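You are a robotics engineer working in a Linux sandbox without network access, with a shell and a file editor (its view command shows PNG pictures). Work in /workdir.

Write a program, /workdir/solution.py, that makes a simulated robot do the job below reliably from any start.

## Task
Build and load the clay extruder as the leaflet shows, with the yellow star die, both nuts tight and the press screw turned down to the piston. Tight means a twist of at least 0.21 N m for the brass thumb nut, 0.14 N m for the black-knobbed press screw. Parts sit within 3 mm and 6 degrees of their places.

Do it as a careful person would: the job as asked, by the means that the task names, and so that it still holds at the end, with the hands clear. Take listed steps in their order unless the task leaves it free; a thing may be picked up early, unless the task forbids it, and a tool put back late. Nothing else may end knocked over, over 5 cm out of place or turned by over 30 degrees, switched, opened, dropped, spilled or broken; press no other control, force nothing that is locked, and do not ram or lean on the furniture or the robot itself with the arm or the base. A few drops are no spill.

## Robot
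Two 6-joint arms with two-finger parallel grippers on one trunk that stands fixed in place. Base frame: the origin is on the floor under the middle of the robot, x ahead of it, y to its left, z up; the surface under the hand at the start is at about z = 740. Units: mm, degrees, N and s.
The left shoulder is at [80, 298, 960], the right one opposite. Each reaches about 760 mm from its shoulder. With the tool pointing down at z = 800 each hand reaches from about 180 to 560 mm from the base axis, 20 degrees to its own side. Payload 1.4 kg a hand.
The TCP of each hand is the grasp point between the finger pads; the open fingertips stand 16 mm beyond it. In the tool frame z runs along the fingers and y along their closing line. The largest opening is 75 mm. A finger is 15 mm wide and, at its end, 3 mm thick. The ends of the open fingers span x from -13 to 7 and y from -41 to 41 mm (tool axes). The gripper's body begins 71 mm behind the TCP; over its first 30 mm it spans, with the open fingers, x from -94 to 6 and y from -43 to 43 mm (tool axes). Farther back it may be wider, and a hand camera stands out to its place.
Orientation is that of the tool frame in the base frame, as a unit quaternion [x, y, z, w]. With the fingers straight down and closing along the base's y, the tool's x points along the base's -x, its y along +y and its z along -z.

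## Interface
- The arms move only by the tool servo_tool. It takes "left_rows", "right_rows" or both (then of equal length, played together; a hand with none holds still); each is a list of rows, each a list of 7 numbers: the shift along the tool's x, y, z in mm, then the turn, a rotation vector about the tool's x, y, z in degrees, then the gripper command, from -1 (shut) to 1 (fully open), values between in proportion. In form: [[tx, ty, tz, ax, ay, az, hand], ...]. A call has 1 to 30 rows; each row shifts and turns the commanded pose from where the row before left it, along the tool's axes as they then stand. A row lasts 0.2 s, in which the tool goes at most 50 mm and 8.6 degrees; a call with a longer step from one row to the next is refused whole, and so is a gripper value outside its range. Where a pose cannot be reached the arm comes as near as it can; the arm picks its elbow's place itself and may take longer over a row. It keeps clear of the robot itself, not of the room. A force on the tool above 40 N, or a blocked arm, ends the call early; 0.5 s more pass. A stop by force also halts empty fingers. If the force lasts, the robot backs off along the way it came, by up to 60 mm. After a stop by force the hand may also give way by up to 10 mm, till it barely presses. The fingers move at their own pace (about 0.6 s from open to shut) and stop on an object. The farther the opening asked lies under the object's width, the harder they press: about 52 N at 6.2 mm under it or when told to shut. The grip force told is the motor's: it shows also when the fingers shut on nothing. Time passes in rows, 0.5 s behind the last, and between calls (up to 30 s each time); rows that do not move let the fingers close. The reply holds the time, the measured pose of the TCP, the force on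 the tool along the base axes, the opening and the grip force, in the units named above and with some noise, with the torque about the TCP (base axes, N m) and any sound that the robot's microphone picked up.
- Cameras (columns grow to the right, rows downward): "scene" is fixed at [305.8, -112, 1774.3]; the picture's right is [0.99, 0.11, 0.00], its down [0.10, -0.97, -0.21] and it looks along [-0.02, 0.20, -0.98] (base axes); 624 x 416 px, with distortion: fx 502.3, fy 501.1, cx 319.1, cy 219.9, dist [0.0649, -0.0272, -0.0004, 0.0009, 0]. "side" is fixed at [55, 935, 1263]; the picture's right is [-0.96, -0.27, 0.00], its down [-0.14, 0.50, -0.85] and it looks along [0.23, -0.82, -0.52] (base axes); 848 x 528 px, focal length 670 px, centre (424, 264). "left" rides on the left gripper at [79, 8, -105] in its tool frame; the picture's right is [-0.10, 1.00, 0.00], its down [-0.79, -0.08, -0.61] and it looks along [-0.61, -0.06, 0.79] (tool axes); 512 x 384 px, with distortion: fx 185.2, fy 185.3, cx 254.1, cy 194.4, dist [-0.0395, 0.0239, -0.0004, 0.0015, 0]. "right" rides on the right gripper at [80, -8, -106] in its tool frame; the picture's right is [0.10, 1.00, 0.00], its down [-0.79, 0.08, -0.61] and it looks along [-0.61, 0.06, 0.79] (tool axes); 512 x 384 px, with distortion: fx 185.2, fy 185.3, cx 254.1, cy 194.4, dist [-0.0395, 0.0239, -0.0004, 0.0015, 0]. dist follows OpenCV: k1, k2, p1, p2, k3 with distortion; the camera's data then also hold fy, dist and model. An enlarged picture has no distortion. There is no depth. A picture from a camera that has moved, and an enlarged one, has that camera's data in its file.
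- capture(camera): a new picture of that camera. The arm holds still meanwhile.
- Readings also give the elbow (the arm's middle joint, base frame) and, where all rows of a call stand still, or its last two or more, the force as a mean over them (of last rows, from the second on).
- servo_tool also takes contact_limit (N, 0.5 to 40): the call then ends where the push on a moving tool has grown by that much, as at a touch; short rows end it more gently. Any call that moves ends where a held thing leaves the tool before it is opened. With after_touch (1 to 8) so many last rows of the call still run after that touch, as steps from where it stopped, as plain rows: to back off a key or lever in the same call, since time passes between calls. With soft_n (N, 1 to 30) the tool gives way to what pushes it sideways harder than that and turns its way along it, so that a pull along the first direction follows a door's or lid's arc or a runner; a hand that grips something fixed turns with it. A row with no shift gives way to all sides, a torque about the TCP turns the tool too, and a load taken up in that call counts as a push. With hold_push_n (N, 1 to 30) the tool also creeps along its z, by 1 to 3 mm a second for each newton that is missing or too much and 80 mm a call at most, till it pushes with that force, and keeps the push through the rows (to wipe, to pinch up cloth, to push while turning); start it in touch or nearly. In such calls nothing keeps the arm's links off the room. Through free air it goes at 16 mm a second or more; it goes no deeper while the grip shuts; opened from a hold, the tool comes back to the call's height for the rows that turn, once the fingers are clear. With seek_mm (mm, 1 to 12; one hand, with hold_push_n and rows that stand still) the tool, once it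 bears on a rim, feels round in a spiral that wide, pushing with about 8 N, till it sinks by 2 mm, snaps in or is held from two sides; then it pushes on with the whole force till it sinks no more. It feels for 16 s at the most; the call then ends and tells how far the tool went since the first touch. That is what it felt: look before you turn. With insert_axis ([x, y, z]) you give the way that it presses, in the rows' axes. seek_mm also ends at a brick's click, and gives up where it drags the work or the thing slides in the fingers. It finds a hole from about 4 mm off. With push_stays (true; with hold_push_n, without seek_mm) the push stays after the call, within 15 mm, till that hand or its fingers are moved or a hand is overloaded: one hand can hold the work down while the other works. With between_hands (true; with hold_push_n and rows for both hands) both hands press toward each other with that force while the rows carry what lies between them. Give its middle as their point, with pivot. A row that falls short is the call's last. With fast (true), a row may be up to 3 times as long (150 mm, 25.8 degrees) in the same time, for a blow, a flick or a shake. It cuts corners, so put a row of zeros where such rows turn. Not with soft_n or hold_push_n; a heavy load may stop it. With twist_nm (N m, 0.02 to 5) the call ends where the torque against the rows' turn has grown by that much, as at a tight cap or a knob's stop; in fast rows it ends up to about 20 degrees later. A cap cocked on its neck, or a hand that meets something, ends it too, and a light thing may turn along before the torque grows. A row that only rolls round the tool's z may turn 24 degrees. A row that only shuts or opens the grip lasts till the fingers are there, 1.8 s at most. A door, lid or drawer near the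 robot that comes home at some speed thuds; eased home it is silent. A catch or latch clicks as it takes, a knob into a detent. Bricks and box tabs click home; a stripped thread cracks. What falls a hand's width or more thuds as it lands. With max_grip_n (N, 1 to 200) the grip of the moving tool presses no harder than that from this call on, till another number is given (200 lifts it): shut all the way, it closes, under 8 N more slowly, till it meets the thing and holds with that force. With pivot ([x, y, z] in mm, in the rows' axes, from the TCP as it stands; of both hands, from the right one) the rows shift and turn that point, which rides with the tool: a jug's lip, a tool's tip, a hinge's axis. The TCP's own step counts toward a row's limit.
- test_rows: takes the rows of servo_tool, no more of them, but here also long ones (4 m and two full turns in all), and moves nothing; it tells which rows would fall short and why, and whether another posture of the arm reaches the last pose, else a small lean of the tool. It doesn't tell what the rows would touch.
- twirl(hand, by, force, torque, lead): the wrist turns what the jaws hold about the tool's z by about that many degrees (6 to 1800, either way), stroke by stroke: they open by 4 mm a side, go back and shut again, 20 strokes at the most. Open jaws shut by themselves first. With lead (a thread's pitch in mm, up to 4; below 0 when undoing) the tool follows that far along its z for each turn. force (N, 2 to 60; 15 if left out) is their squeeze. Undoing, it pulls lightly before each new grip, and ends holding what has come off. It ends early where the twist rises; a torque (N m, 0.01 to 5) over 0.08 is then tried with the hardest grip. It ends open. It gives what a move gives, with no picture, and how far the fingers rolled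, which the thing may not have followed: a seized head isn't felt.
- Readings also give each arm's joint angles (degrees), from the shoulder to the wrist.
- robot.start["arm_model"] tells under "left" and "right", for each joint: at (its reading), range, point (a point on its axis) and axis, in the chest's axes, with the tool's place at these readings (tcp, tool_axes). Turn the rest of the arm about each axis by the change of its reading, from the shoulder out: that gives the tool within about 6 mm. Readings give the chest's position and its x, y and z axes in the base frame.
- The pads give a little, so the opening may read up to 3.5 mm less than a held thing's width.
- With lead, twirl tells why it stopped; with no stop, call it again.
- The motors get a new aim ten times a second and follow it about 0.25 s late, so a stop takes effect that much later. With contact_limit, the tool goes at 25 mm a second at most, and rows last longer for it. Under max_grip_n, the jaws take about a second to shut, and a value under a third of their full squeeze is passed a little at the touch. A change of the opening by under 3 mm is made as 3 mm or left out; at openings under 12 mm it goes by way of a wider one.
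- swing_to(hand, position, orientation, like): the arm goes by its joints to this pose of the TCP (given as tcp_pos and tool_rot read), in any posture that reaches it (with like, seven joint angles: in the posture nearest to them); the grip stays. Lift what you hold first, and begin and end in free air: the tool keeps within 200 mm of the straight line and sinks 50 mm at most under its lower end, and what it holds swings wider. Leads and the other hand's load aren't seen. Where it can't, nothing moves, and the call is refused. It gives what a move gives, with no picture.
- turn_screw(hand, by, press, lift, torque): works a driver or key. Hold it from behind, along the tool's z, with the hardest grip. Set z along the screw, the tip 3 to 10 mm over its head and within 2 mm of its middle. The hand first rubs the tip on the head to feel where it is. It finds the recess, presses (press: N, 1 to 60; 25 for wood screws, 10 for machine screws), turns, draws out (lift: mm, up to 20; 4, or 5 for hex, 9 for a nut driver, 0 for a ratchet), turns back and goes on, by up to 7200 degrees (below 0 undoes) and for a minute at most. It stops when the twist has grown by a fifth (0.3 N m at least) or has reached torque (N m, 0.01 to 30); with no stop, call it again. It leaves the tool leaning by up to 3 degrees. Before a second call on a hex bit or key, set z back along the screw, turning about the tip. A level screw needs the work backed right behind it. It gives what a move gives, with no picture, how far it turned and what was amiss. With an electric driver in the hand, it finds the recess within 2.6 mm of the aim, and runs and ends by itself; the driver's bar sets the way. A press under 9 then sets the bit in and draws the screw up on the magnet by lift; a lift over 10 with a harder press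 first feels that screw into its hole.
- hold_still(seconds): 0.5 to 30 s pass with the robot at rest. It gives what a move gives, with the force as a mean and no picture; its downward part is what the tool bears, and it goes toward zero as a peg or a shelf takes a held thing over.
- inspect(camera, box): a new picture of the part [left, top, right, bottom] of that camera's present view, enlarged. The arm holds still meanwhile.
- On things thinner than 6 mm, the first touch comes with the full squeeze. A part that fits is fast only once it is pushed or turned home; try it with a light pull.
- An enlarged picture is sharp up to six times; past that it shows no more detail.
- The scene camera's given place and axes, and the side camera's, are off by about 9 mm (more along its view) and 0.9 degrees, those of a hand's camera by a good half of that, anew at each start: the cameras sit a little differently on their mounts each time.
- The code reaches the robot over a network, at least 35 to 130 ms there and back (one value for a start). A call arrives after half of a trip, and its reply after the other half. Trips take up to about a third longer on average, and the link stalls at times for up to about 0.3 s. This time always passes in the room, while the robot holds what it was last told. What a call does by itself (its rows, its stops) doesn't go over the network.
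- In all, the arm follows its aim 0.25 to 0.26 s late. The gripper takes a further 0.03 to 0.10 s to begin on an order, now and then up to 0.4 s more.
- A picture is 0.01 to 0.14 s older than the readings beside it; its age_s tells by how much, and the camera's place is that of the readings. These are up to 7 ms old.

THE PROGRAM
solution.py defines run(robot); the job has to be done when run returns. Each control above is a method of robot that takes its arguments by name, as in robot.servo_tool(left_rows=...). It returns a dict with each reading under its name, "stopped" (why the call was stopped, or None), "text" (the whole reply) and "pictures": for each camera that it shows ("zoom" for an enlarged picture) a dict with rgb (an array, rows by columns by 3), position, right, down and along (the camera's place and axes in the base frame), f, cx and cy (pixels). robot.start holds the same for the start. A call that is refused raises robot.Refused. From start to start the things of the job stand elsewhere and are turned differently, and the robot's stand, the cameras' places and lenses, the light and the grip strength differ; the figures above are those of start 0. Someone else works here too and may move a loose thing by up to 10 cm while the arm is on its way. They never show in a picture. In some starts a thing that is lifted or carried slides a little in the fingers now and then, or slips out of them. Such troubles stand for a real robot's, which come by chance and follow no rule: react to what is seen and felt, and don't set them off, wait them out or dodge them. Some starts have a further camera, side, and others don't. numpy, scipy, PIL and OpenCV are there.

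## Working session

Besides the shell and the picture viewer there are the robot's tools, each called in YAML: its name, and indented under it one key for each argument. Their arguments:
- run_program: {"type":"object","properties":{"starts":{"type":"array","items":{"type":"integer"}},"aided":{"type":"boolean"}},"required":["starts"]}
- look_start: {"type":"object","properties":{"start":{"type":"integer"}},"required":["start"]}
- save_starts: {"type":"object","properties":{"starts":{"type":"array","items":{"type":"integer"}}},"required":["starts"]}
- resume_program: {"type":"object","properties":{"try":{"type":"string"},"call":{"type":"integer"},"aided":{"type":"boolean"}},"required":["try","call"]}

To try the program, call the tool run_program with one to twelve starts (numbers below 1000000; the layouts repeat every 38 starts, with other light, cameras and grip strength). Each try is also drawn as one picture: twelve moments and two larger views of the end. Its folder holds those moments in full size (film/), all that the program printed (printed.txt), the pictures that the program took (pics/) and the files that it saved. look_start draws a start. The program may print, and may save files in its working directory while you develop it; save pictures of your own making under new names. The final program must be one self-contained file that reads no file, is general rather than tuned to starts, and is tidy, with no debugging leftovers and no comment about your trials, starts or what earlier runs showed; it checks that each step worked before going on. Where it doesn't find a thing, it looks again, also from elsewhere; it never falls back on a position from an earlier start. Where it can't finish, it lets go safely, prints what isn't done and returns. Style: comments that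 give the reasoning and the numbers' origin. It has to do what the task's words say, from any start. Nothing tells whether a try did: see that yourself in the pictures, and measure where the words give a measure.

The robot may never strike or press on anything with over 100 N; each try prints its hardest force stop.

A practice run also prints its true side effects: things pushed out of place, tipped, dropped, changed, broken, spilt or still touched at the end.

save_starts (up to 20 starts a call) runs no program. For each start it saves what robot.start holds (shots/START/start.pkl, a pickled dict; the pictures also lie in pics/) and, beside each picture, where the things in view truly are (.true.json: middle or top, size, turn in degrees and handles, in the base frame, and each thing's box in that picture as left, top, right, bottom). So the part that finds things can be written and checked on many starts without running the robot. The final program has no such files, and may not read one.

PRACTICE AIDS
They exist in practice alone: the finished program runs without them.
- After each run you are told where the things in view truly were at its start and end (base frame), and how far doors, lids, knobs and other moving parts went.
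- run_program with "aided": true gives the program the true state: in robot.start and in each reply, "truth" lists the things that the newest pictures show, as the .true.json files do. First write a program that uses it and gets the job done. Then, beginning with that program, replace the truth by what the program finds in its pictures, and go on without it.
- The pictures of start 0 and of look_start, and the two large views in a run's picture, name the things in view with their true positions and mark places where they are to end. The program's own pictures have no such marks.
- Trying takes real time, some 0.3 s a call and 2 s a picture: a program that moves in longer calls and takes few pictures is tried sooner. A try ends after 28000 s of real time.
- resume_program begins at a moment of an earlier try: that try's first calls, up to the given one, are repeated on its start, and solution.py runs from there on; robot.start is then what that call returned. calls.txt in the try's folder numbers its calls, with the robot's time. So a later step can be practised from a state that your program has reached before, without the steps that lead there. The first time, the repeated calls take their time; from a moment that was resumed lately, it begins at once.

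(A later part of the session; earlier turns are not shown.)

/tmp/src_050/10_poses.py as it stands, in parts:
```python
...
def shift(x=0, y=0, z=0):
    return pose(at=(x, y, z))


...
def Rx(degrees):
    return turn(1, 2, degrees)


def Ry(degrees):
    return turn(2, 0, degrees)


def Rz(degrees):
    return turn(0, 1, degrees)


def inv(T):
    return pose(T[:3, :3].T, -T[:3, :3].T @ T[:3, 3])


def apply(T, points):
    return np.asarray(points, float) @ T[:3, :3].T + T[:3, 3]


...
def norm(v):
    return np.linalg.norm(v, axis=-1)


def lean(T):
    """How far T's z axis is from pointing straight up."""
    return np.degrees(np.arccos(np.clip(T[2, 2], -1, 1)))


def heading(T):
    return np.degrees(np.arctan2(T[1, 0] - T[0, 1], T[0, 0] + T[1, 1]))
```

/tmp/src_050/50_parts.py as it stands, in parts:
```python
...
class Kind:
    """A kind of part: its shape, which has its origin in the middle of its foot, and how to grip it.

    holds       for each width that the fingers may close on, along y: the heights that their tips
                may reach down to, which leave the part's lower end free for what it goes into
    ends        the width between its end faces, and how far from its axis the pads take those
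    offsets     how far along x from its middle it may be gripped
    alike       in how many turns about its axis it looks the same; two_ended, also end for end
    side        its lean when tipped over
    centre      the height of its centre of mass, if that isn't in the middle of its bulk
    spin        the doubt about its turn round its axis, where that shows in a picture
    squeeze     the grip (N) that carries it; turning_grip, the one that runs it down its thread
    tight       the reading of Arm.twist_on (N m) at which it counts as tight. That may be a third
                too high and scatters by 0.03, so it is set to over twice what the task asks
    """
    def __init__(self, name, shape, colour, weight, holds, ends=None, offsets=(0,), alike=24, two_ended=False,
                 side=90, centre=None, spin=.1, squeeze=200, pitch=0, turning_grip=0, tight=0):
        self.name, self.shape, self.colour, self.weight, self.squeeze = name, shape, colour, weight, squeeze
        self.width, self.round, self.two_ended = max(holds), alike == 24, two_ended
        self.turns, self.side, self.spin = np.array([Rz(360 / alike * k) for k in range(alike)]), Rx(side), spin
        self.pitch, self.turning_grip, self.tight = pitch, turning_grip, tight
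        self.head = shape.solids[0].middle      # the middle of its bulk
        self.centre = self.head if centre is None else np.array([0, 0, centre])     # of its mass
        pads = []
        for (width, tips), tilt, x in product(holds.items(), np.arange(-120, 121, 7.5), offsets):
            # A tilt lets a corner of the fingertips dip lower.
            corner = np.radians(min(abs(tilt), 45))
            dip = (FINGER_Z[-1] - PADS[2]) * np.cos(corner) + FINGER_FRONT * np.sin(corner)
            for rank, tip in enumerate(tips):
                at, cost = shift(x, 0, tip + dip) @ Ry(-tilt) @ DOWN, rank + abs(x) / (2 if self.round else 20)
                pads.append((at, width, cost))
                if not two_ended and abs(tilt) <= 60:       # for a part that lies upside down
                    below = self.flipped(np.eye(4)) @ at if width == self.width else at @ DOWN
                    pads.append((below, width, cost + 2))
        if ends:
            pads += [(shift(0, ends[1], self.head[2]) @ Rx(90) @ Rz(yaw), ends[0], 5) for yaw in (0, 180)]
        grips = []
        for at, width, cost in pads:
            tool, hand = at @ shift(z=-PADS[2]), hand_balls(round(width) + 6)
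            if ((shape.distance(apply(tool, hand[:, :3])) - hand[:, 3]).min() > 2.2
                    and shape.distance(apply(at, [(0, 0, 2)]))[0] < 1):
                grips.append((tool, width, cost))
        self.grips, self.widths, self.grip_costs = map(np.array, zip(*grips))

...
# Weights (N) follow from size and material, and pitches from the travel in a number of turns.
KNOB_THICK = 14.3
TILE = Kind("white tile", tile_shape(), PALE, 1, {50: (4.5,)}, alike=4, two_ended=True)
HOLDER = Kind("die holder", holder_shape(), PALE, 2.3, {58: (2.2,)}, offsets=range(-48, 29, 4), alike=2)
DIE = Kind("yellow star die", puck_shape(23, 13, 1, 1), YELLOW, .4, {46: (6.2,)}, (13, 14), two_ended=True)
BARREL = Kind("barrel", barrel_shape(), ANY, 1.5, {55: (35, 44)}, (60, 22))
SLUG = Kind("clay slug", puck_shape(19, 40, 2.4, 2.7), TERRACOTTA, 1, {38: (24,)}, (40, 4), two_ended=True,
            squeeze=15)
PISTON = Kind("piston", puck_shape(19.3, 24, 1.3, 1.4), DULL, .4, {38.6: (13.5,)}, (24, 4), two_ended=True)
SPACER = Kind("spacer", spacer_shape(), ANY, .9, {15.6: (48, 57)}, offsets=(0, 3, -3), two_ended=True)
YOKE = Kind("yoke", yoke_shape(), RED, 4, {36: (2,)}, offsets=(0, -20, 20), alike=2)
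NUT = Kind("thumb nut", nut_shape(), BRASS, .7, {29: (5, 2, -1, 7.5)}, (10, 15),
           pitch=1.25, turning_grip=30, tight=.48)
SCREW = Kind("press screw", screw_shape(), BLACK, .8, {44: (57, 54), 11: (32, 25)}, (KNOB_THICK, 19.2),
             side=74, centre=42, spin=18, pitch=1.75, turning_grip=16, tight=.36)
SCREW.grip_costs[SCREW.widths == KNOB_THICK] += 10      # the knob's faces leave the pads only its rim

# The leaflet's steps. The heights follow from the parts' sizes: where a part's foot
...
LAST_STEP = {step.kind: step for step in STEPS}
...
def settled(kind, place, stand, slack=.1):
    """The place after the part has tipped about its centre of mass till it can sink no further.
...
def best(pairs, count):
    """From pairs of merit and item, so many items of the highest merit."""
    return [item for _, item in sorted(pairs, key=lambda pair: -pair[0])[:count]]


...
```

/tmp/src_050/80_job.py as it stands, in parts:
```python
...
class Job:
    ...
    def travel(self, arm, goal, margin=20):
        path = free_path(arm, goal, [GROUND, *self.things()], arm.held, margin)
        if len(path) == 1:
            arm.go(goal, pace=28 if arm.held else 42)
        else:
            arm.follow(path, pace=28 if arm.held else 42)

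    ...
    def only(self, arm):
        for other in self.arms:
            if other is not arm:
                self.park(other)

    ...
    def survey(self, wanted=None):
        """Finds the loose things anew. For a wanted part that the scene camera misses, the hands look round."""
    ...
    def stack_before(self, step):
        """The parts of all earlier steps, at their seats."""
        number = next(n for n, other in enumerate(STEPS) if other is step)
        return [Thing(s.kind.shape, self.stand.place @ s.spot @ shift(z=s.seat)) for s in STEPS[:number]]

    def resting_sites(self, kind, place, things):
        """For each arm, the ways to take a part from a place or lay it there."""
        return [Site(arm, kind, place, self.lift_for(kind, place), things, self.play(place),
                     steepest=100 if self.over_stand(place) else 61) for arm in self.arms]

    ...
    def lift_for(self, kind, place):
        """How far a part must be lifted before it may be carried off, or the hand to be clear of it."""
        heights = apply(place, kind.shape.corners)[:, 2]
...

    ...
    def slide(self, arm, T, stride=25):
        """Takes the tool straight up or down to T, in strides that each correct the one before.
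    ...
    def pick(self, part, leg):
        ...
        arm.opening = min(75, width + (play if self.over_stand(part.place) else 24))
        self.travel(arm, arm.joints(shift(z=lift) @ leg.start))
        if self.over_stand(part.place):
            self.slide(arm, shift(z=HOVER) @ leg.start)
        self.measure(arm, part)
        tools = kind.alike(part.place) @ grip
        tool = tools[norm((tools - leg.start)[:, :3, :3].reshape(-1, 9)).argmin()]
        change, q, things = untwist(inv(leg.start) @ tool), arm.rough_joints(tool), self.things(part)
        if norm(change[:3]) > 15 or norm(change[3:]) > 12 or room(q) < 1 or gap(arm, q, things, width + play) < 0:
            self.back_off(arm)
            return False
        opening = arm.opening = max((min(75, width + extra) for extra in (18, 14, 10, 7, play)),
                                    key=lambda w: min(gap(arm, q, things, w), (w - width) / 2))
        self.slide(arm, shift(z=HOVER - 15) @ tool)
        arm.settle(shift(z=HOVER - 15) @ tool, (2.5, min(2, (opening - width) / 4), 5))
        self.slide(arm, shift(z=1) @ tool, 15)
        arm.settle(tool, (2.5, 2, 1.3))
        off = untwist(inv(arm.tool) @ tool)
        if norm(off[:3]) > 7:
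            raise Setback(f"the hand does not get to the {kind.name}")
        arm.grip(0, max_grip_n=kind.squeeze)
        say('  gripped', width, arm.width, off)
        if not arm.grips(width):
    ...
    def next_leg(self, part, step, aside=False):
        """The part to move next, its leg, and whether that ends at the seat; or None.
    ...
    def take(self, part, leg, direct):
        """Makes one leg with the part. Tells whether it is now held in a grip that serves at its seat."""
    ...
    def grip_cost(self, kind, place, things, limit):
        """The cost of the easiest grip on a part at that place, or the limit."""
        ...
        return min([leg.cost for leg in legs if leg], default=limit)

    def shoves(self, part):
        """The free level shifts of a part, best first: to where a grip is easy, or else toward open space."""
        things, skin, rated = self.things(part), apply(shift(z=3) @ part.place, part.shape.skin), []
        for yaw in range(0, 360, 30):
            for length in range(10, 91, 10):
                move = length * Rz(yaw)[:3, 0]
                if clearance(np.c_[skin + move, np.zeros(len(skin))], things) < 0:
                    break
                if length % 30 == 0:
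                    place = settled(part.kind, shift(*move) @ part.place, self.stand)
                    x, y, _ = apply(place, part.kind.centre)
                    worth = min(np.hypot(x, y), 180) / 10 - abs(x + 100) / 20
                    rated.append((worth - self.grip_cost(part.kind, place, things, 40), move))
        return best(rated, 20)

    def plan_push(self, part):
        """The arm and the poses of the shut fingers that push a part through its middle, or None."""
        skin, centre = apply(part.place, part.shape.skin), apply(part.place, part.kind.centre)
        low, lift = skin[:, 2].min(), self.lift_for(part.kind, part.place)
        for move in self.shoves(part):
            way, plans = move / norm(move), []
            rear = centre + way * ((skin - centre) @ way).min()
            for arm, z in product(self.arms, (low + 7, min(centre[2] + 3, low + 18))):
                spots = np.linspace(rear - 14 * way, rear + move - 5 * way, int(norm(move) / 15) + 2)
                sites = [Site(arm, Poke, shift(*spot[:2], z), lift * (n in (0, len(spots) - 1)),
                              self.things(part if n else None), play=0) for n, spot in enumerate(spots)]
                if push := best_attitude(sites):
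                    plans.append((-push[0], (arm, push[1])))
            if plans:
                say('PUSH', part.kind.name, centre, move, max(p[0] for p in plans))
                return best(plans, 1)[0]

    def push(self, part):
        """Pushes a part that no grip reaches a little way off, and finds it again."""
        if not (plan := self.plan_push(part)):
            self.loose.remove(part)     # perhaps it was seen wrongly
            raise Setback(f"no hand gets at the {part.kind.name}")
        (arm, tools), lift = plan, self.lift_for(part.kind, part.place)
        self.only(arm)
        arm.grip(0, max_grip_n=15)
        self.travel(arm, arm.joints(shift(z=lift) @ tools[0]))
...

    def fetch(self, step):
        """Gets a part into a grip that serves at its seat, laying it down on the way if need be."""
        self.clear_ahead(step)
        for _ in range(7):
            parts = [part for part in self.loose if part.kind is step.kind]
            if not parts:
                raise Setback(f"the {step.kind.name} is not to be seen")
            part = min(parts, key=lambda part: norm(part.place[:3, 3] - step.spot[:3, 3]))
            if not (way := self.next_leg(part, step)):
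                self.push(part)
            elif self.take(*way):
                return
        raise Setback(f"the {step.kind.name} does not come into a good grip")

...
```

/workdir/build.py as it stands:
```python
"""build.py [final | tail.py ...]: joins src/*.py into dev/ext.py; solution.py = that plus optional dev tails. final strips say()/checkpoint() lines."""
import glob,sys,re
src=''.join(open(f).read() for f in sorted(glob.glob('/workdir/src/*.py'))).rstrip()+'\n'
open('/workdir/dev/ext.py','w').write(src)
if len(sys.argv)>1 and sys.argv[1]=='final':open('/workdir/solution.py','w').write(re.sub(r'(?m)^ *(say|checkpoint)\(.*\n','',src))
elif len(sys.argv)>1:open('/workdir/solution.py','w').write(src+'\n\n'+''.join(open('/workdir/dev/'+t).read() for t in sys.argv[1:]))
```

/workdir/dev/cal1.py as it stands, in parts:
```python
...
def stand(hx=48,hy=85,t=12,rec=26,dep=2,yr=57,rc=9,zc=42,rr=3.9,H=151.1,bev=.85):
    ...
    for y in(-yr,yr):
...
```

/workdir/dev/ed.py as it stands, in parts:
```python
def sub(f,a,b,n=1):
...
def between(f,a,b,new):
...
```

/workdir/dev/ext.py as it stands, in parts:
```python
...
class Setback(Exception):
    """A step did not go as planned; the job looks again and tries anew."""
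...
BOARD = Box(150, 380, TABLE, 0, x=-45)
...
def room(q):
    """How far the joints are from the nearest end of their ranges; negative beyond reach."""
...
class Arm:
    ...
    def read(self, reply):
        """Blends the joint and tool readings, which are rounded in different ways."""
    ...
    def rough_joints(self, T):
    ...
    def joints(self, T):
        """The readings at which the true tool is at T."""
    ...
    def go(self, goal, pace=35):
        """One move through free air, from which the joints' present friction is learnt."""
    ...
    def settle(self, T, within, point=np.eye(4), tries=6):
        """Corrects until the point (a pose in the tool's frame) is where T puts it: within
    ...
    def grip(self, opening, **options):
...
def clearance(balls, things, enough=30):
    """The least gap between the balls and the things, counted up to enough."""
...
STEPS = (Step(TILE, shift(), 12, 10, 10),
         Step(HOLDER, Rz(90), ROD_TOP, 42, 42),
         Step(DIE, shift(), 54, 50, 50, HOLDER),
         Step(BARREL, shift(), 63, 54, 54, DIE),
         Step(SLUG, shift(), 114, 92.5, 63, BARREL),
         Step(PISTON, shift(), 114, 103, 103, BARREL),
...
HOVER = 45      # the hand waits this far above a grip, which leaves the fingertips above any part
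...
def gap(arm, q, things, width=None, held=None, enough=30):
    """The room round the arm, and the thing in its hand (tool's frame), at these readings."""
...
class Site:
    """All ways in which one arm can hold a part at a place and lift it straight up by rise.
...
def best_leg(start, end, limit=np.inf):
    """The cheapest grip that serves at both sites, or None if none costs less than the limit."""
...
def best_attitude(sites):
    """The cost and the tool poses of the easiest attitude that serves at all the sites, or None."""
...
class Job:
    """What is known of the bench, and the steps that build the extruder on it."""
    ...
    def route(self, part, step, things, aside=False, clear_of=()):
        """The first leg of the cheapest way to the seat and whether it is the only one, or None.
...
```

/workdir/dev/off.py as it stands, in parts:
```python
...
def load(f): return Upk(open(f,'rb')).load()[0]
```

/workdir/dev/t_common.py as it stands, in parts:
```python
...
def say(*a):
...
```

```bash
cd /workdir; for f in runs/04[067]_start*/log.txt runs/050_start*/log.txt runs/036_start*/log.txt; do grep -A14 "ROUTE press screw [a-z]* [0-9.]* 14.3" $f | grep "measure\|gripped\|hand \|SETBACK" | head -4 | sed "s|^|${f:5:13} |" | cut -c1-170; done
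```

```text
040_start45/l [850 1336s 2210r]   measure press screw 0.63 129.8 [ 1.28  0.97 -0.81] 73.86
040_start45/l [856 1343s 2215r]   gripped 14.3 15.2 [ 0.13  0.69  0.93  0.37 -0.22 -0.31]
040_start45/l [861 1351s 2226r]   hand 13.6 0.36 0.31 [ 5.86 -0.57  0.39  2.43 -8.08 -2.34] choice 0 [0.36, 0.31] foot [ 4.06 -1.87  2.99]
040_start45/l [863 1354s 2230r]    TEXT stopped in row 4 (right hand): the held thing left the tool; the commanded pose is now the measured one
040_start49/l [773 1263s 2174r]   measure press screw 0.55 162.6 [ 1.71 -3.12  0.24] 85.75
040_start49/l [784 1276s 2181r]   gripped 14.3 16.0 [ 1.41  0.15  0.73  0.54 -1.62 -0.29]
040_start49/l [789 1286s 2199r]   hand 14.4 0.19 0.22 [-0.81  0.88  0.43 -0.96  3.36  1.46] choice 0 [0.19, 0.22] foot [2.62 1.45 1.38]
040_start49/l [792 1291s 2209r]    TEXT stopped in row 4 (left hand): the held thing left the tool; the commanded pose is now the measured one
040_start52/l [813 1347s 2201r]   measure press screw 0.61 163.5 [ 3.05  7.23 -0.43] 74.73
040_start52/l [818 1354s 2205r]   gripped 14.3 17.0 [ 0.1  -1.26 -0.83 -0.08  0.04  0.19]
040_start52/l [823 1365s 2216r]   hand 15.5 0.18 0.18 [ 10.3   -1.75   1.77   0.07 -19.75   0.07] choice 0 [0.18, 0.18] foot [ 0.62 -1.79  0.2 ]
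040_start52/l [834 1388s 2246r]   measure press screw 0.4 168.1 [ 2.28 -6.34  0.33] 72.52
046_start52/l [840 1398s 2473r]   measure press screw 0.56 161.5 [ 2.76  5.31 -1.54] 75.41
046_start52/l [845 1404s 2479r]   gripped 14.3 18.1 [-0.6   0.45  0.37  0.01 -0.   -0.01]
046_start52/l [851 1418s 2498r]   hand 18.1 0.41 0.41 [-5.36 -2.14  0.24 -1.22 10.86 -0.89] choice 0 [0.41, 0.41] foot [ 1.11 -1.57 -1.65]
046_start52/l [860 1433s 2515r]   measure press screw 0.5 160.4 [-7.49  7.42 -2.95] 74.63
046_start87/l [767 1256s 2507r]   measure press screw 0.57 161.5 [ 0.09 -0.74  1.54] 85.52
046_start87/l [772 1263s 2514r]   gripped 14.3 16.4 [-1.22  0.32  0.42  0.35 -0.73  0.08]
046_start87/l [777 1276s 2539r]   hand 14.8 0.16 0.18 [ 12.31   1.77   3.58  -0.67 -24.51  -0.53] choice 0 [0.16, 0.18] foot [-0.57  2.18  0.85]
046_start87/l [786 1291s 2563r]   measure press screw 0.49 168.0 [-1.33  8.68  0.02] 74.54
046_start90/l [817 1340s 2368r]   measure press screw 0.59 159.1 [ 3.82 -2.65  0.34] 74.58
046_start90/l [829 1353s 2378r]   gripped 14.3 0.0 [-0.56  0.29  1.51 -0.35 -0.53  0.06]
046_start90/l [830 1354s 2379r] SETBACK the fingers missed the press screw
046_start90/l [848 1380s 2412r]   measure press screw 0.54 150.3 [ 2.51 -2.2   0.4 ] 73.7
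047_start125/ [782 1303s 2378r]   measure press screw 0.56 170.3 [ 0.37  0.46 -0.79] 85.61
047_start125/ [791 1314s 2386r]   gripped 14.3 16.8 [-0.86 -0.13  0.79  0.26 -0.36 -0.11]
047_start125/ [795 1324s 2409r]    TEXT stopped in row 8 (left hand): the held thing left the tool; the commanded pose is now the measured one
047_start125/ [795 1324s 2409r] SETBACK the left arm was stopped: stopped in row 8 (left hand): the held thing left the tool; the commanded pose is now the measured one
047_start128/ [794 1388s 2394r]   measure press screw 0.59 160.9 [-0.01 -2.18  0.9 ] 74.23
047_start128/ [805 1401s 2403r]   gripped 14.3 0.0 [ 0.77 -0.23  0.68  0.01  0.03 -0.05]
047_start128/ [806 1403s 2404r] SETBACK the fingers missed the press screw
047_start128/ [823 1430s 2438r]   measure press screw 0.49 158.5 [1.21 0.36 2.04] 74.23
047_start21/l [70 105s 165r]   measure press screw 0.6 127.9 [2.59 2.2  0.52] 74.51
047_start21/l [75 111s 172r]   gripped 14.3 18.0 [ 0.83 -0.66  0.12  0.14 -0.06  0.  ]
047_start21/l [80 118s 187r]   hand 18.0 0.47 0.48 [-5.6   1.53  0.37  0.11  9.81  0.38] choice 0 [0.47, 0.48] foot [-0.2   1.5  -0.35]
047_start21/l [90 136s 206r]   measure white tile 0.69 84.0 [ 0.45 -0.87  0.96] 0.16
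047_start25/l [807 1337s 2505r]   measure press screw 0.48 144.2 [ 0.14 -0.07  0.65] 85.56
047_start25/l [816 1350s 2518r]   gripped 14.3 15.8 [-0.48 -1.12 -0.58  0.08 -0.16 -0.11]
047_start25/l [821 1364s 2539r]   hand 15.5 0.26 0.31 [ 3.97  0.35  4.96 -0.06 -8.51 -1.26] choice 1 [0.26, 0.31, 0.3] foot [1.17 0.42 4.6 ]
047_start25/l [823 1367s 2543r]   hand 15.5 0.26 0.31 [ 2.57  0.49  5.21 -0.02 -6.46 -1.96] choice 2 [0.26, 0.29, 0.31] foot [1.58 0.54 5.07]
047_start26/l [1116 1640s 3386r]   measure press screw 0.58 133.7 [-0.49 -2.07 -0.22] 74.01
047_start26/l [1123 1648s 3395r]   gripped 14.3 16.7 [ 0.08  0.19  1.16 -0.14  0.19 -0.11]
047_start26/l [1128 1657s 3419r]   hand 13.6 0.16 0.18 [ 0.71  1.6  -0.02 -0.25 -0.74  0.42] choice 0 [0.16, 0.18, 0.18] foot [0.8  1.73 0.26]
047_start26/l [1130 1660s 3427r] SETBACK the right arm was stopped: stopped in row 4 (right hand): the held thing left the tool; the commanded pose is now the measured on
050_start121/ [792 1270s 2907r]   measure press screw 0.54 130.7 [ 3.16 -1.12  0.64] 73.65
050_start121/ [798 1278s 2915r]   gripped 14.3 15.2 [-1.15  1.39  0.26 -0.13 -0.21  0.07]
050_start121/ [799 1280s 2917r]    TEXT stopped in row 6 (right hand): the held thing left the tool; the commanded pose is now the measured one
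050_start121/ [799 1280s 2917r] SETBACK the right arm was stopped: stopped in row 6 (right hand): the held thing left the tool; the commanded pose is now the measured one
050_start166/ [809 1317s 3045r]   measure press screw 0.59 166.3 [-0.01  1.57  1.68] 73.82
050_start166/ [814 1324s 3051r]   gripped 14.3 15.9 [-0.12  1.2  -0.35 -0.07  0.06  0.01]
050_start166/ [819 1336s 3072r]   hand 14.4 0.15 0.32 [ 0.55 -0.63  4.62  0.77  5.29 -0.78] choice 1 [0.15, 0.25, 0.32] foot [ 4.13 -1.04  5.33]
050_start166/ [823 1339s 3078r]   hand 14.4 0.16 0.29 [-1.18 -0.62  4.92  1.05  7.75 -1.45] choice 2 [0.16, 0.26, 0.29] foot [ 4.42 -1.23  5.74]
050_start25/l [803 1342s 3270r]   measure press screw 0.48 171.0 [ 0.64  1.33 -0.1 ] 86.39
050_start25/l [810 1353s 3286r]   gripped 14.3 16.7 [ 0.11  1.25 -0.12 -0.02  0.87 -0.03]
050_start25/l [815 1366s 3312r]   hand 16.0 0.21 0.3 [ 0.29  0.28  0.42  0.51  2.43 -1.15] choice 0 [0.21, 0.2, 0.3] foot [ 2.83 -0.02  0.92]
050_start25/l [826 1389s 3350r]   measure press screw 0.59 168.3 [-3.44  1.69 -0.25] 74.55
050_start59/l [81 106s 146r]   measure press screw 0.53 121.1 [ 1.03 -1.51  3.39] 72.95
050_start59/l [81 106s 146r] SETBACK a pose is out of reach
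036_start11/l [952 1486s 3516r]   measure press screw 0.55 160.1 [0.16 0.08 2.4 ] 85.03
036_start11/l [956 1491s 3521r]   gripped 14.3 15.5 [ 1.16  1.46 -0.09 -0.1  -0.14  0.09]
036_start11/l [961 1502s 3540r]   hand 14.1 0.17 0.28 [-2.64  0.22 10.64 -1.1   3.15  0.86] foot [-0.04  0.82 11.75]
036_start11/l [963 1504s 3543r]   hand 14.1 0.15 0.32 [ 0.07  0.19 10.91 -1.08 -2.4   0.97] foot [-0.09  0.76 12.17]
036_start14/l [963 1580s 3070r]   measure press screw 0.59 161.2 [3.87 4.69 0.19] 75.12
036_start14/l [970 1589s 3077r]   gripped 14.3 13.5 [ 0.94 -0.01 -1.48 -0.21  0.2   0.16]
036_start14/l [975 1599s 3087r]   hand 13.5 0.15 0.34 [-12.25  -1.49   2.95   0.42   3.55  -0.45] foot [-10.02  -1.7    3.29]
036_start14/l [977 1600s 3090r]   hand 13.5 0.18 0.34 [-13.23  -1.45   3.32   0.38   5.37  -0.41] foot [-10.16  -1.65   3.51]
036_start56/l [811 1392s 2562r]   measure press screw 0.59 161.5 [3.23 3.99 1.91] 86.56
036_start56/l [818 1403s 2571r]   gripped 14.3 15.8 [-0.43  0.86  0.9  -0.17 -0.2  -0.11]
036_start56/l [823 1414s 2590r]   hand 14.2 0.23 0.27 [ 0.77 -0.44  4.26  0.08  2.15 -1.13] foot [ 3.18 -0.5   4.33]
036_start56/l [825 1416s 2593r]   hand 14.2 0.18 0.3 [-0.72 -0.24  7.56  0.39  0.17 -0.85] foot [ 0.33 -0.44  7.99]
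036_start7/lo [856 1364s 2538r]   measure press screw 0.63 144.4 [-0.41  1.51 -1.07] 74.44
036_start7/lo [862 1372s 2545r]   gripped 14.3 15.2 [ 1.35 -1.08 -0.1  -0.47  0.02  0.25]
036_start7/lo [867 1382s 2558r]   hand 13.6 0.22 0.26 [ 2.35 -0.78  6.16  0.41 -5.09 -0.6 ] foot [ 0.43 -0.99  6.65]
036_start7/lo [869 1384s 2560r]   hand 13.6 0.19 0.26 [ 1.95 -0.67  6.55  0.51 -4.35 -0.56] foot [ 0.35 -0.94  7.17]
```

```bash
cd /workdir; cat > /tmp/e1.py <<'E'
exec(open('/workdir/dev/ed.py').read())
f='50_parts.py'
sub(f,"    ends        the width between its end faces, and how far from its axis the pads take those\n",
      "    ends        the heights of its end faces, and how far from its axis the pads take those\n")
sub(f,"""            pads += [(shift(0, ends[1], self.head[2]) @ Rx(90) @ Rz(yaw), ends[0], 5) for yaw in (0, 180)]""",
"""            low, high, out = ends
            pads += [(shift(0, out, (low + high) / 2) @ Rx(90) @ Rz(yaw), high - low, 5) for yaw in (0, 180)]""")
sub(f,"(13, 14), two_ended","(0, 13, 14), two_ended")
sub(f,"(60, 22))","(0, 60, 22))")
sub(f,"{38: (24,)}, (40, 4),","{38: (24,)}, (0, 40, 4),")
sub(f,"(24, 4), two_ended","(0, 24, 4), two_ended")
sub(f,"(10, 15),","(5, 15, 15),")
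sub(f,"KNOB_THICK = 14.3\n","KNOB_THICK = 19     # with its hub; toward its rim it tapers and slips out of the pads\n")
sub(f,"(KNOB_THICK, 19.2),","(72 - KNOB_THICK, 72, 13.1),")
sub(f,"SCREW.grip_costs[SCREW.widths == KNOB_THICK] += 10      # the knob's faces leave the pads only its rim\n","")
f='80_job.py'
sub(f,"""        if norm(change[:3]) > 15 or norm(change[3:]) > 12 or room(q) < 1 or gap(arm, q, things, width + play) < 0:
""","""        above = shift(z=HOVER - 15) @ tool
        if (norm(change[:3]) > 15 or norm(change[3:]) > 12 or min(room(q), room(arm.rough_joints(above))) < 1
                or gap(arm, q, things, width + play) < 0):
""")
sub(f,"""        self.slide(arm, shift(z=HOVER - 15) @ tool)
        arm.settle(shift(z=HOVER - 15) @ tool, (2.5""","""        self.slide(arm, above)
        arm.settle(above, (2.5""")
between(f,"    def shoves(self, part):","    def fetch(self, step):",'''    def shoves(self, part):
        """The fingertips' tracks for the free pushes on a part, best first: those
        to where a grip is easy, or else toward open space."""
        kind, things, skin = part.kind, self.things(part), apply(part.place, part.shape.skin)
        centre, head = apply(part.place, np.array([kind.centre, kind.head]))
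        low, yaws, ways, rated = skin[:, 2].min(), range(0, 360, 30), [], []
        if kind is SCREW and 45 < lean(part.place) < 135:
            # It slides only along its axis. Pushed on its knob, it rolls like a cone whose apex lies beyond its tip.
            apex = shift(*apply(part.place, (0, 0, -23)))
            ways = [(apex @ Rz(turn) @ inv(apex), head, (head[2], head[2] + 12)) for turn in (9, -9)]
            yaws = heading(part.place @ Ry(-90)) + np.array([0, 180])
        ways += [(shift(*10 * Rz(yaw)[:3, 0]), centre, (low + 7, min(centre[2] + 3, low + 18))) for yaw in yaws]
        for stride, point, heights in ways:
            way = (apply(stride, point) - point) / norm(apply(stride, point) - point)
            rear = point + way * (((skin - point) @ way).min() - 5)
            place, track = part.place, [rear - 9 * way]
            for n in range(1, 10):
                place, rear = stride @ place, apply(stride, rear)
                track.append(rear)
                if clearance(np.c_[apply(shift(z=3) @ place, part.shape.skin), np.zeros(len(skin))], things) < 0:
                    break
                if n % 3 == 0:
                    end = settled(kind, place, self.stand)
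                    x, y, _ = apply(end, kind.centre)
                    worth = min(np.hypot(x, y), 180) / 10 - abs(x + 100) / 20 - self.grip_cost(kind, end, things, 40)
                    rated.append((worth, [[(x, y, z) for x, y, _ in track] for z in heights]))
        return best(rated, 20)

    def plan_push(self, part):
        """The arm and the poses of the shut fingers for the best push that it can make, or None."""
        lift = self.lift_for(part.kind, part.place)
        for tracks in self.shoves(part):
            plans = []
            for arm, track in product(self.arms, tracks):
                sites = [Site(arm, Poke, shift(*spot), lift * (n in (0, len(track) - 1)),
                              self.things(part if n else None), play=0) for n, spot in enumerate(track)]
                if push := best_attitude(sites):
                    plans.append((-push[0], (arm, push[1])))
            if plans:
                say('PUSH', part.kind.name, part.middle, np.array(track)[[0, -1], :2].ravel(), best(plans, 1)[0][1][0][2, 3], max(p[0] for p in plans))
                return best(plans, 1)[0]

    def push(self, part, arm, tools):
        """Pushes a part that no grip reaches a little way off, and finds it again."""
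        lift = self.lift_for(part.kind, part.place)
        self.only(arm)
        arm.grip(0, max_grip_n=15)
        self.travel(arm, arm.joints(shift(z=lift) @ tools[0]))
        self.loose.remove(part)
        arm.failures.append(tools[0])
        self.slide(arm, shift(z=20) @ tools[0])
        arm.settle(shift(z=20) @ tools[0], (2, 2, 3))
        self.slide(arm, tools[0], 10)
        for tool in (*tools[1:], tools[-2]):
            arm.go(arm.joints(tool), pace=5)
        self.lift(arm, lift)
        self.survey(part.kind)

    def at_risk(self, part):
        """Whether the part may be out of reach when it is due: because it may roll off
        over the board's far edge, or because the stack will bar every easy grip."""
        if 45 < lean(part.place) < 135 and apply(part.place, part.kind.head)[0] > BOARD.high[0] - 20:
            return True
        things = [*self.fixtures, *self.clutter, self.stand, *self.stack_before(LAST_STEP[part.kind])]
        near = norm((part.middle - self.stand.middle)[:2]) < 220
        return near and self.grip_cost(part.kind, part.place, things, 14) == 14

    def clear_ahead(self, step):
        """Moves the parts of later steps to safer places while they can still be reached."""
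        for kind in LAST_STEP:
            while kind is not step.kind and self.cleared.count(kind) < 5:
                part = next((part for part in self.loose if part.kind is kind and self.at_risk(part)), None)
                way = part and self.next_leg(part, LAST_STEP[kind], aside=True)
                if not (way or part and (plan := self.plan_push(part))):
                    break
                self.cleared.append(kind)
                if way:
                    self.take(*way)
                else:
                    self.push(part, *plan)

''')
sub(f,"""            if not (way := self.next_leg(part, step)):
                self.push(part)
            elif self.take(*way):
                return
""","""            if way := self.next_leg(part, step):
                if self.take(*way):
                    return
            elif plan := self.plan_push(part):
                self.push(part, *plan)
            else:
                self.loose.remove(part)     # perhaps it was seen wrongly
                raise Setback(f"no hand gets at the {part.kind.name}")
""")
E
cat dev/ed.py; python3 /tmp/e1.py; grep -n "def heading" -A3 src/10_poses.py; python3 build.py t_common.py t_run.py; tail -20 src/80_job.py | head -3; cat src/90_run.py
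```

```text
def sub(f,a,b,n=1):
    s=open(f).read(); assert a in s,(f,a); open(f,'w').write(s.replace(a,b,n))
def between(f,a,b,new):
    s=open(f).read(); i=s.index(a); j=s.index(b,i) if b else len(s); open(f,'w').write(s[:i]+new+s[j:])
import os; os.chdir('/workdir/src')
82:def heading(T):
83-    return np.degrees(np.arctan2(T[1, 0] - T[0, 1], T[0, 0] + T[1, 1]))
84-
        return False

    def prepare(self):


def run(robot):
    job, done = Job(robot), 0
    try:
        job.prepare()
        while done < len(STEPS) and job.carry_out(done + 1, STEPS[done]):
            done += 1
    except Setback as trouble:
        print(f"Could not begin: {trouble}.")
    job.finish()
    if done < len(STEPS):
        print("Not done:", ", ".join(step.kind.name for step in STEPS[done:]))
```

```bash
cd /workdir; cat > /tmp/e2.py <<'E'
exec(open('/workdir/dev/ed.py').read())
f='80_job.py'
sub(f,"            yaws = heading(part.place @ Ry(-90)) + np.array([0, 180])\n","            yaws = np.degrees(np.arctan2(part.place[1, 2], part.place[0, 2])) + np.array([0, 180])\n")
E
python3 /tmp/e2.py; python3 build.py t_common.py t_run.py; cat > /tmp/thard.py <<'E'
exec(open("/workdir/dev/off.py").read())
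print((SCREW.widths==KNOB_THICK).sum())
def costs(job,T,things):
    out=[]
    for w in (44,11,KNOB_THICK):
        b=99
        for s in job.resting_sites(SCREW,T,things):
            s.costs[SCREW.widths!=w]=np.inf
            l=best_leg(s,s,60)
            if l: b=min(b,l.cost)
        out.append(round(float(b),1))
    return out
for a in sys.argv[1:]:
    d,tag=a.split(':')
    L=open(f'/workdir/runs/{d}/log.txt').read()
    n=re.findall(r'\[(\d+) [^\]]*\] CHECKPOINT '+tag,L)[-1]
    job=load(f'/workdir/runs/{d}/ck_{n}.pkl')
    part=next(p for p in job.loose if p.kind is SCREW); T=part.place
    t=time.time()
    print(a,apply(T,SCREW.head).round(),costs(job,T,job.things(part)),'risk',job.at_risk(part),flush=True)
    way=job.next_leg(part,STEPS[-1],tag!='thumb')
    print('    way',way and (way[0].kind.name,way[0].kind.widths[way[1].grip],round(way[1].cost,1),way[1].arm.name,way[1].end[:3,3].round()),round(time.time()-t))
    p=job.plan_push(part); print('    push',bool(p),round(time.time()-t),flush=True)
E
python3 /tmp/thard.py 050_start59:prepared 050_start59:white 050_start59:thumb 050_start121:prepared 050_start121:thumb 050_start166:prepared 046_start90:prepared 050_start25:prepared 050_start25:thumb 050_start163:prepared
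```

```text
2
050_start59:prepared [  52. -145.   22.] [99.0, 99.0, 99.0] risk True
    way None 4
 PUSH press screw [  74.61 -162.24   14.6 ] [  27.65 -173.14   56.82 -130.54] 47.69 -1.62
    push True 7
050_start59:white [  53. -147.   25.] [99.0, 99.0, 99.0] risk True
    way None 4
 PUSH press screw [  76.66 -161.81   17.02] [  31.17 -176.19   56.73 -131.86] 51.08 -0.75
    push True 8
050_start59:thumb [  53. -147.   25.] [99.0, 99.0, 99.0] risk True
    way None 6
 PUSH press screw [  76.66 -161.81   17.02] [  31.17 -176.19   56.73 -131.86] 51.08 -0.75
    push True 9
050_start121:prepared [  98. -239.   22.] [1.9, 99.0, 12.5] risk True
    way ('press screw', np.int64(44), np.float64(1.7), 'right', array([ -10., -275.,   32.])) 1
 PUSH press screw [  96.21 -211.66   14.36] [  93.36 -162.     95.6  -200.94] 30.56 -2.94
    push True 2
050_start121:thumb [ 127. -242.   10.] [99.0, 99.0, 7.7] risk True
    way ('press screw', np.int64(19), np.float64(6.6), 'right', array([-135., -273.,   43.])) 3
 PUSH press screw [ 121.69 -214.93    3.65] [ 132.06 -267.17  112.79 -170.07] 16.5 -1.1
    push True 4
050_start166:prepared [ 178. -234.   10.] [99.0, 99.0, 7.5] risk True
    way ('press screw', np.int64(19), np.float64(7.0), 'right', array([-131., -231.,   44.])) 1
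 PUSH press screw [ 157.01 -215.82    2.71] [ 204.45 -208.09  134.41 -267.45] 33.57 -2.0
    push True 1
046_start90:prepared [ 175. -236.   10.] [99.0, 99.0, 7.1] risk True
    way ('press screw', np.int64(19), np.float64(6.8), 'right', array([-131., -231.,   44.])) 1
 PUSH press screw [ 154.28 -217.12    2.66] [ 202.03 -210.39  130.58 -268.33] 33.34 -1.92
    push True 1
050_start25:prepared [130. -52.  10.] [99.0, 99.0, 99.0] risk True
    way None 3
 PUSH press screw [101.57 -50.76   8.53] [ 135.09  -15.29  115.46 -107.76] 33.12 -1.01
    push True 4
050_start25:thumb [130. -52.  10.] [99.0, 99.0, 99.0] risk True
    way None 5
 PUSH press screw [101.57 -50.76   8.53] [ 135.09  -15.29  115.46 -107.76] 35.62 -1.04
    push True 6
050_start163:prepared [103.  83.  22.] [1.0, 3.9, 5.9] risk True
    way ('press screw', np.int64(44), np.float64(1.0), 'left', array([-163.,  177.,   32.])) 1
 PUSH press screw [87.51 59.61 14.72] [60.32 17.82 97.95 75.66] 31.89 -0.33
    push True 2
```

```bash
cd /workdir; cat > dev/t_x.py <<'E'
LAST = 1
_fin = Job.finish
def fin(self):
    _fin(self)
    self.survey()
    for part in self.loose:
        if part.kind is SCREW:
            things = [*self.fixtures, *self.clutter, self.stand, *self.stack_before(STEPS[-1])]
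            way = self.route(part, STEPS[-1], things)
            print('screw', apply(part.place, SCREW.head).round(), way and (round(way[0].cost, 1), SCREW.widths[way[0].grip], way[1]), len(self.cleared))
Job.finish = fin
E
python3 build.py t_common.py t_run.py t_x.py
```

```text
(no output)
```

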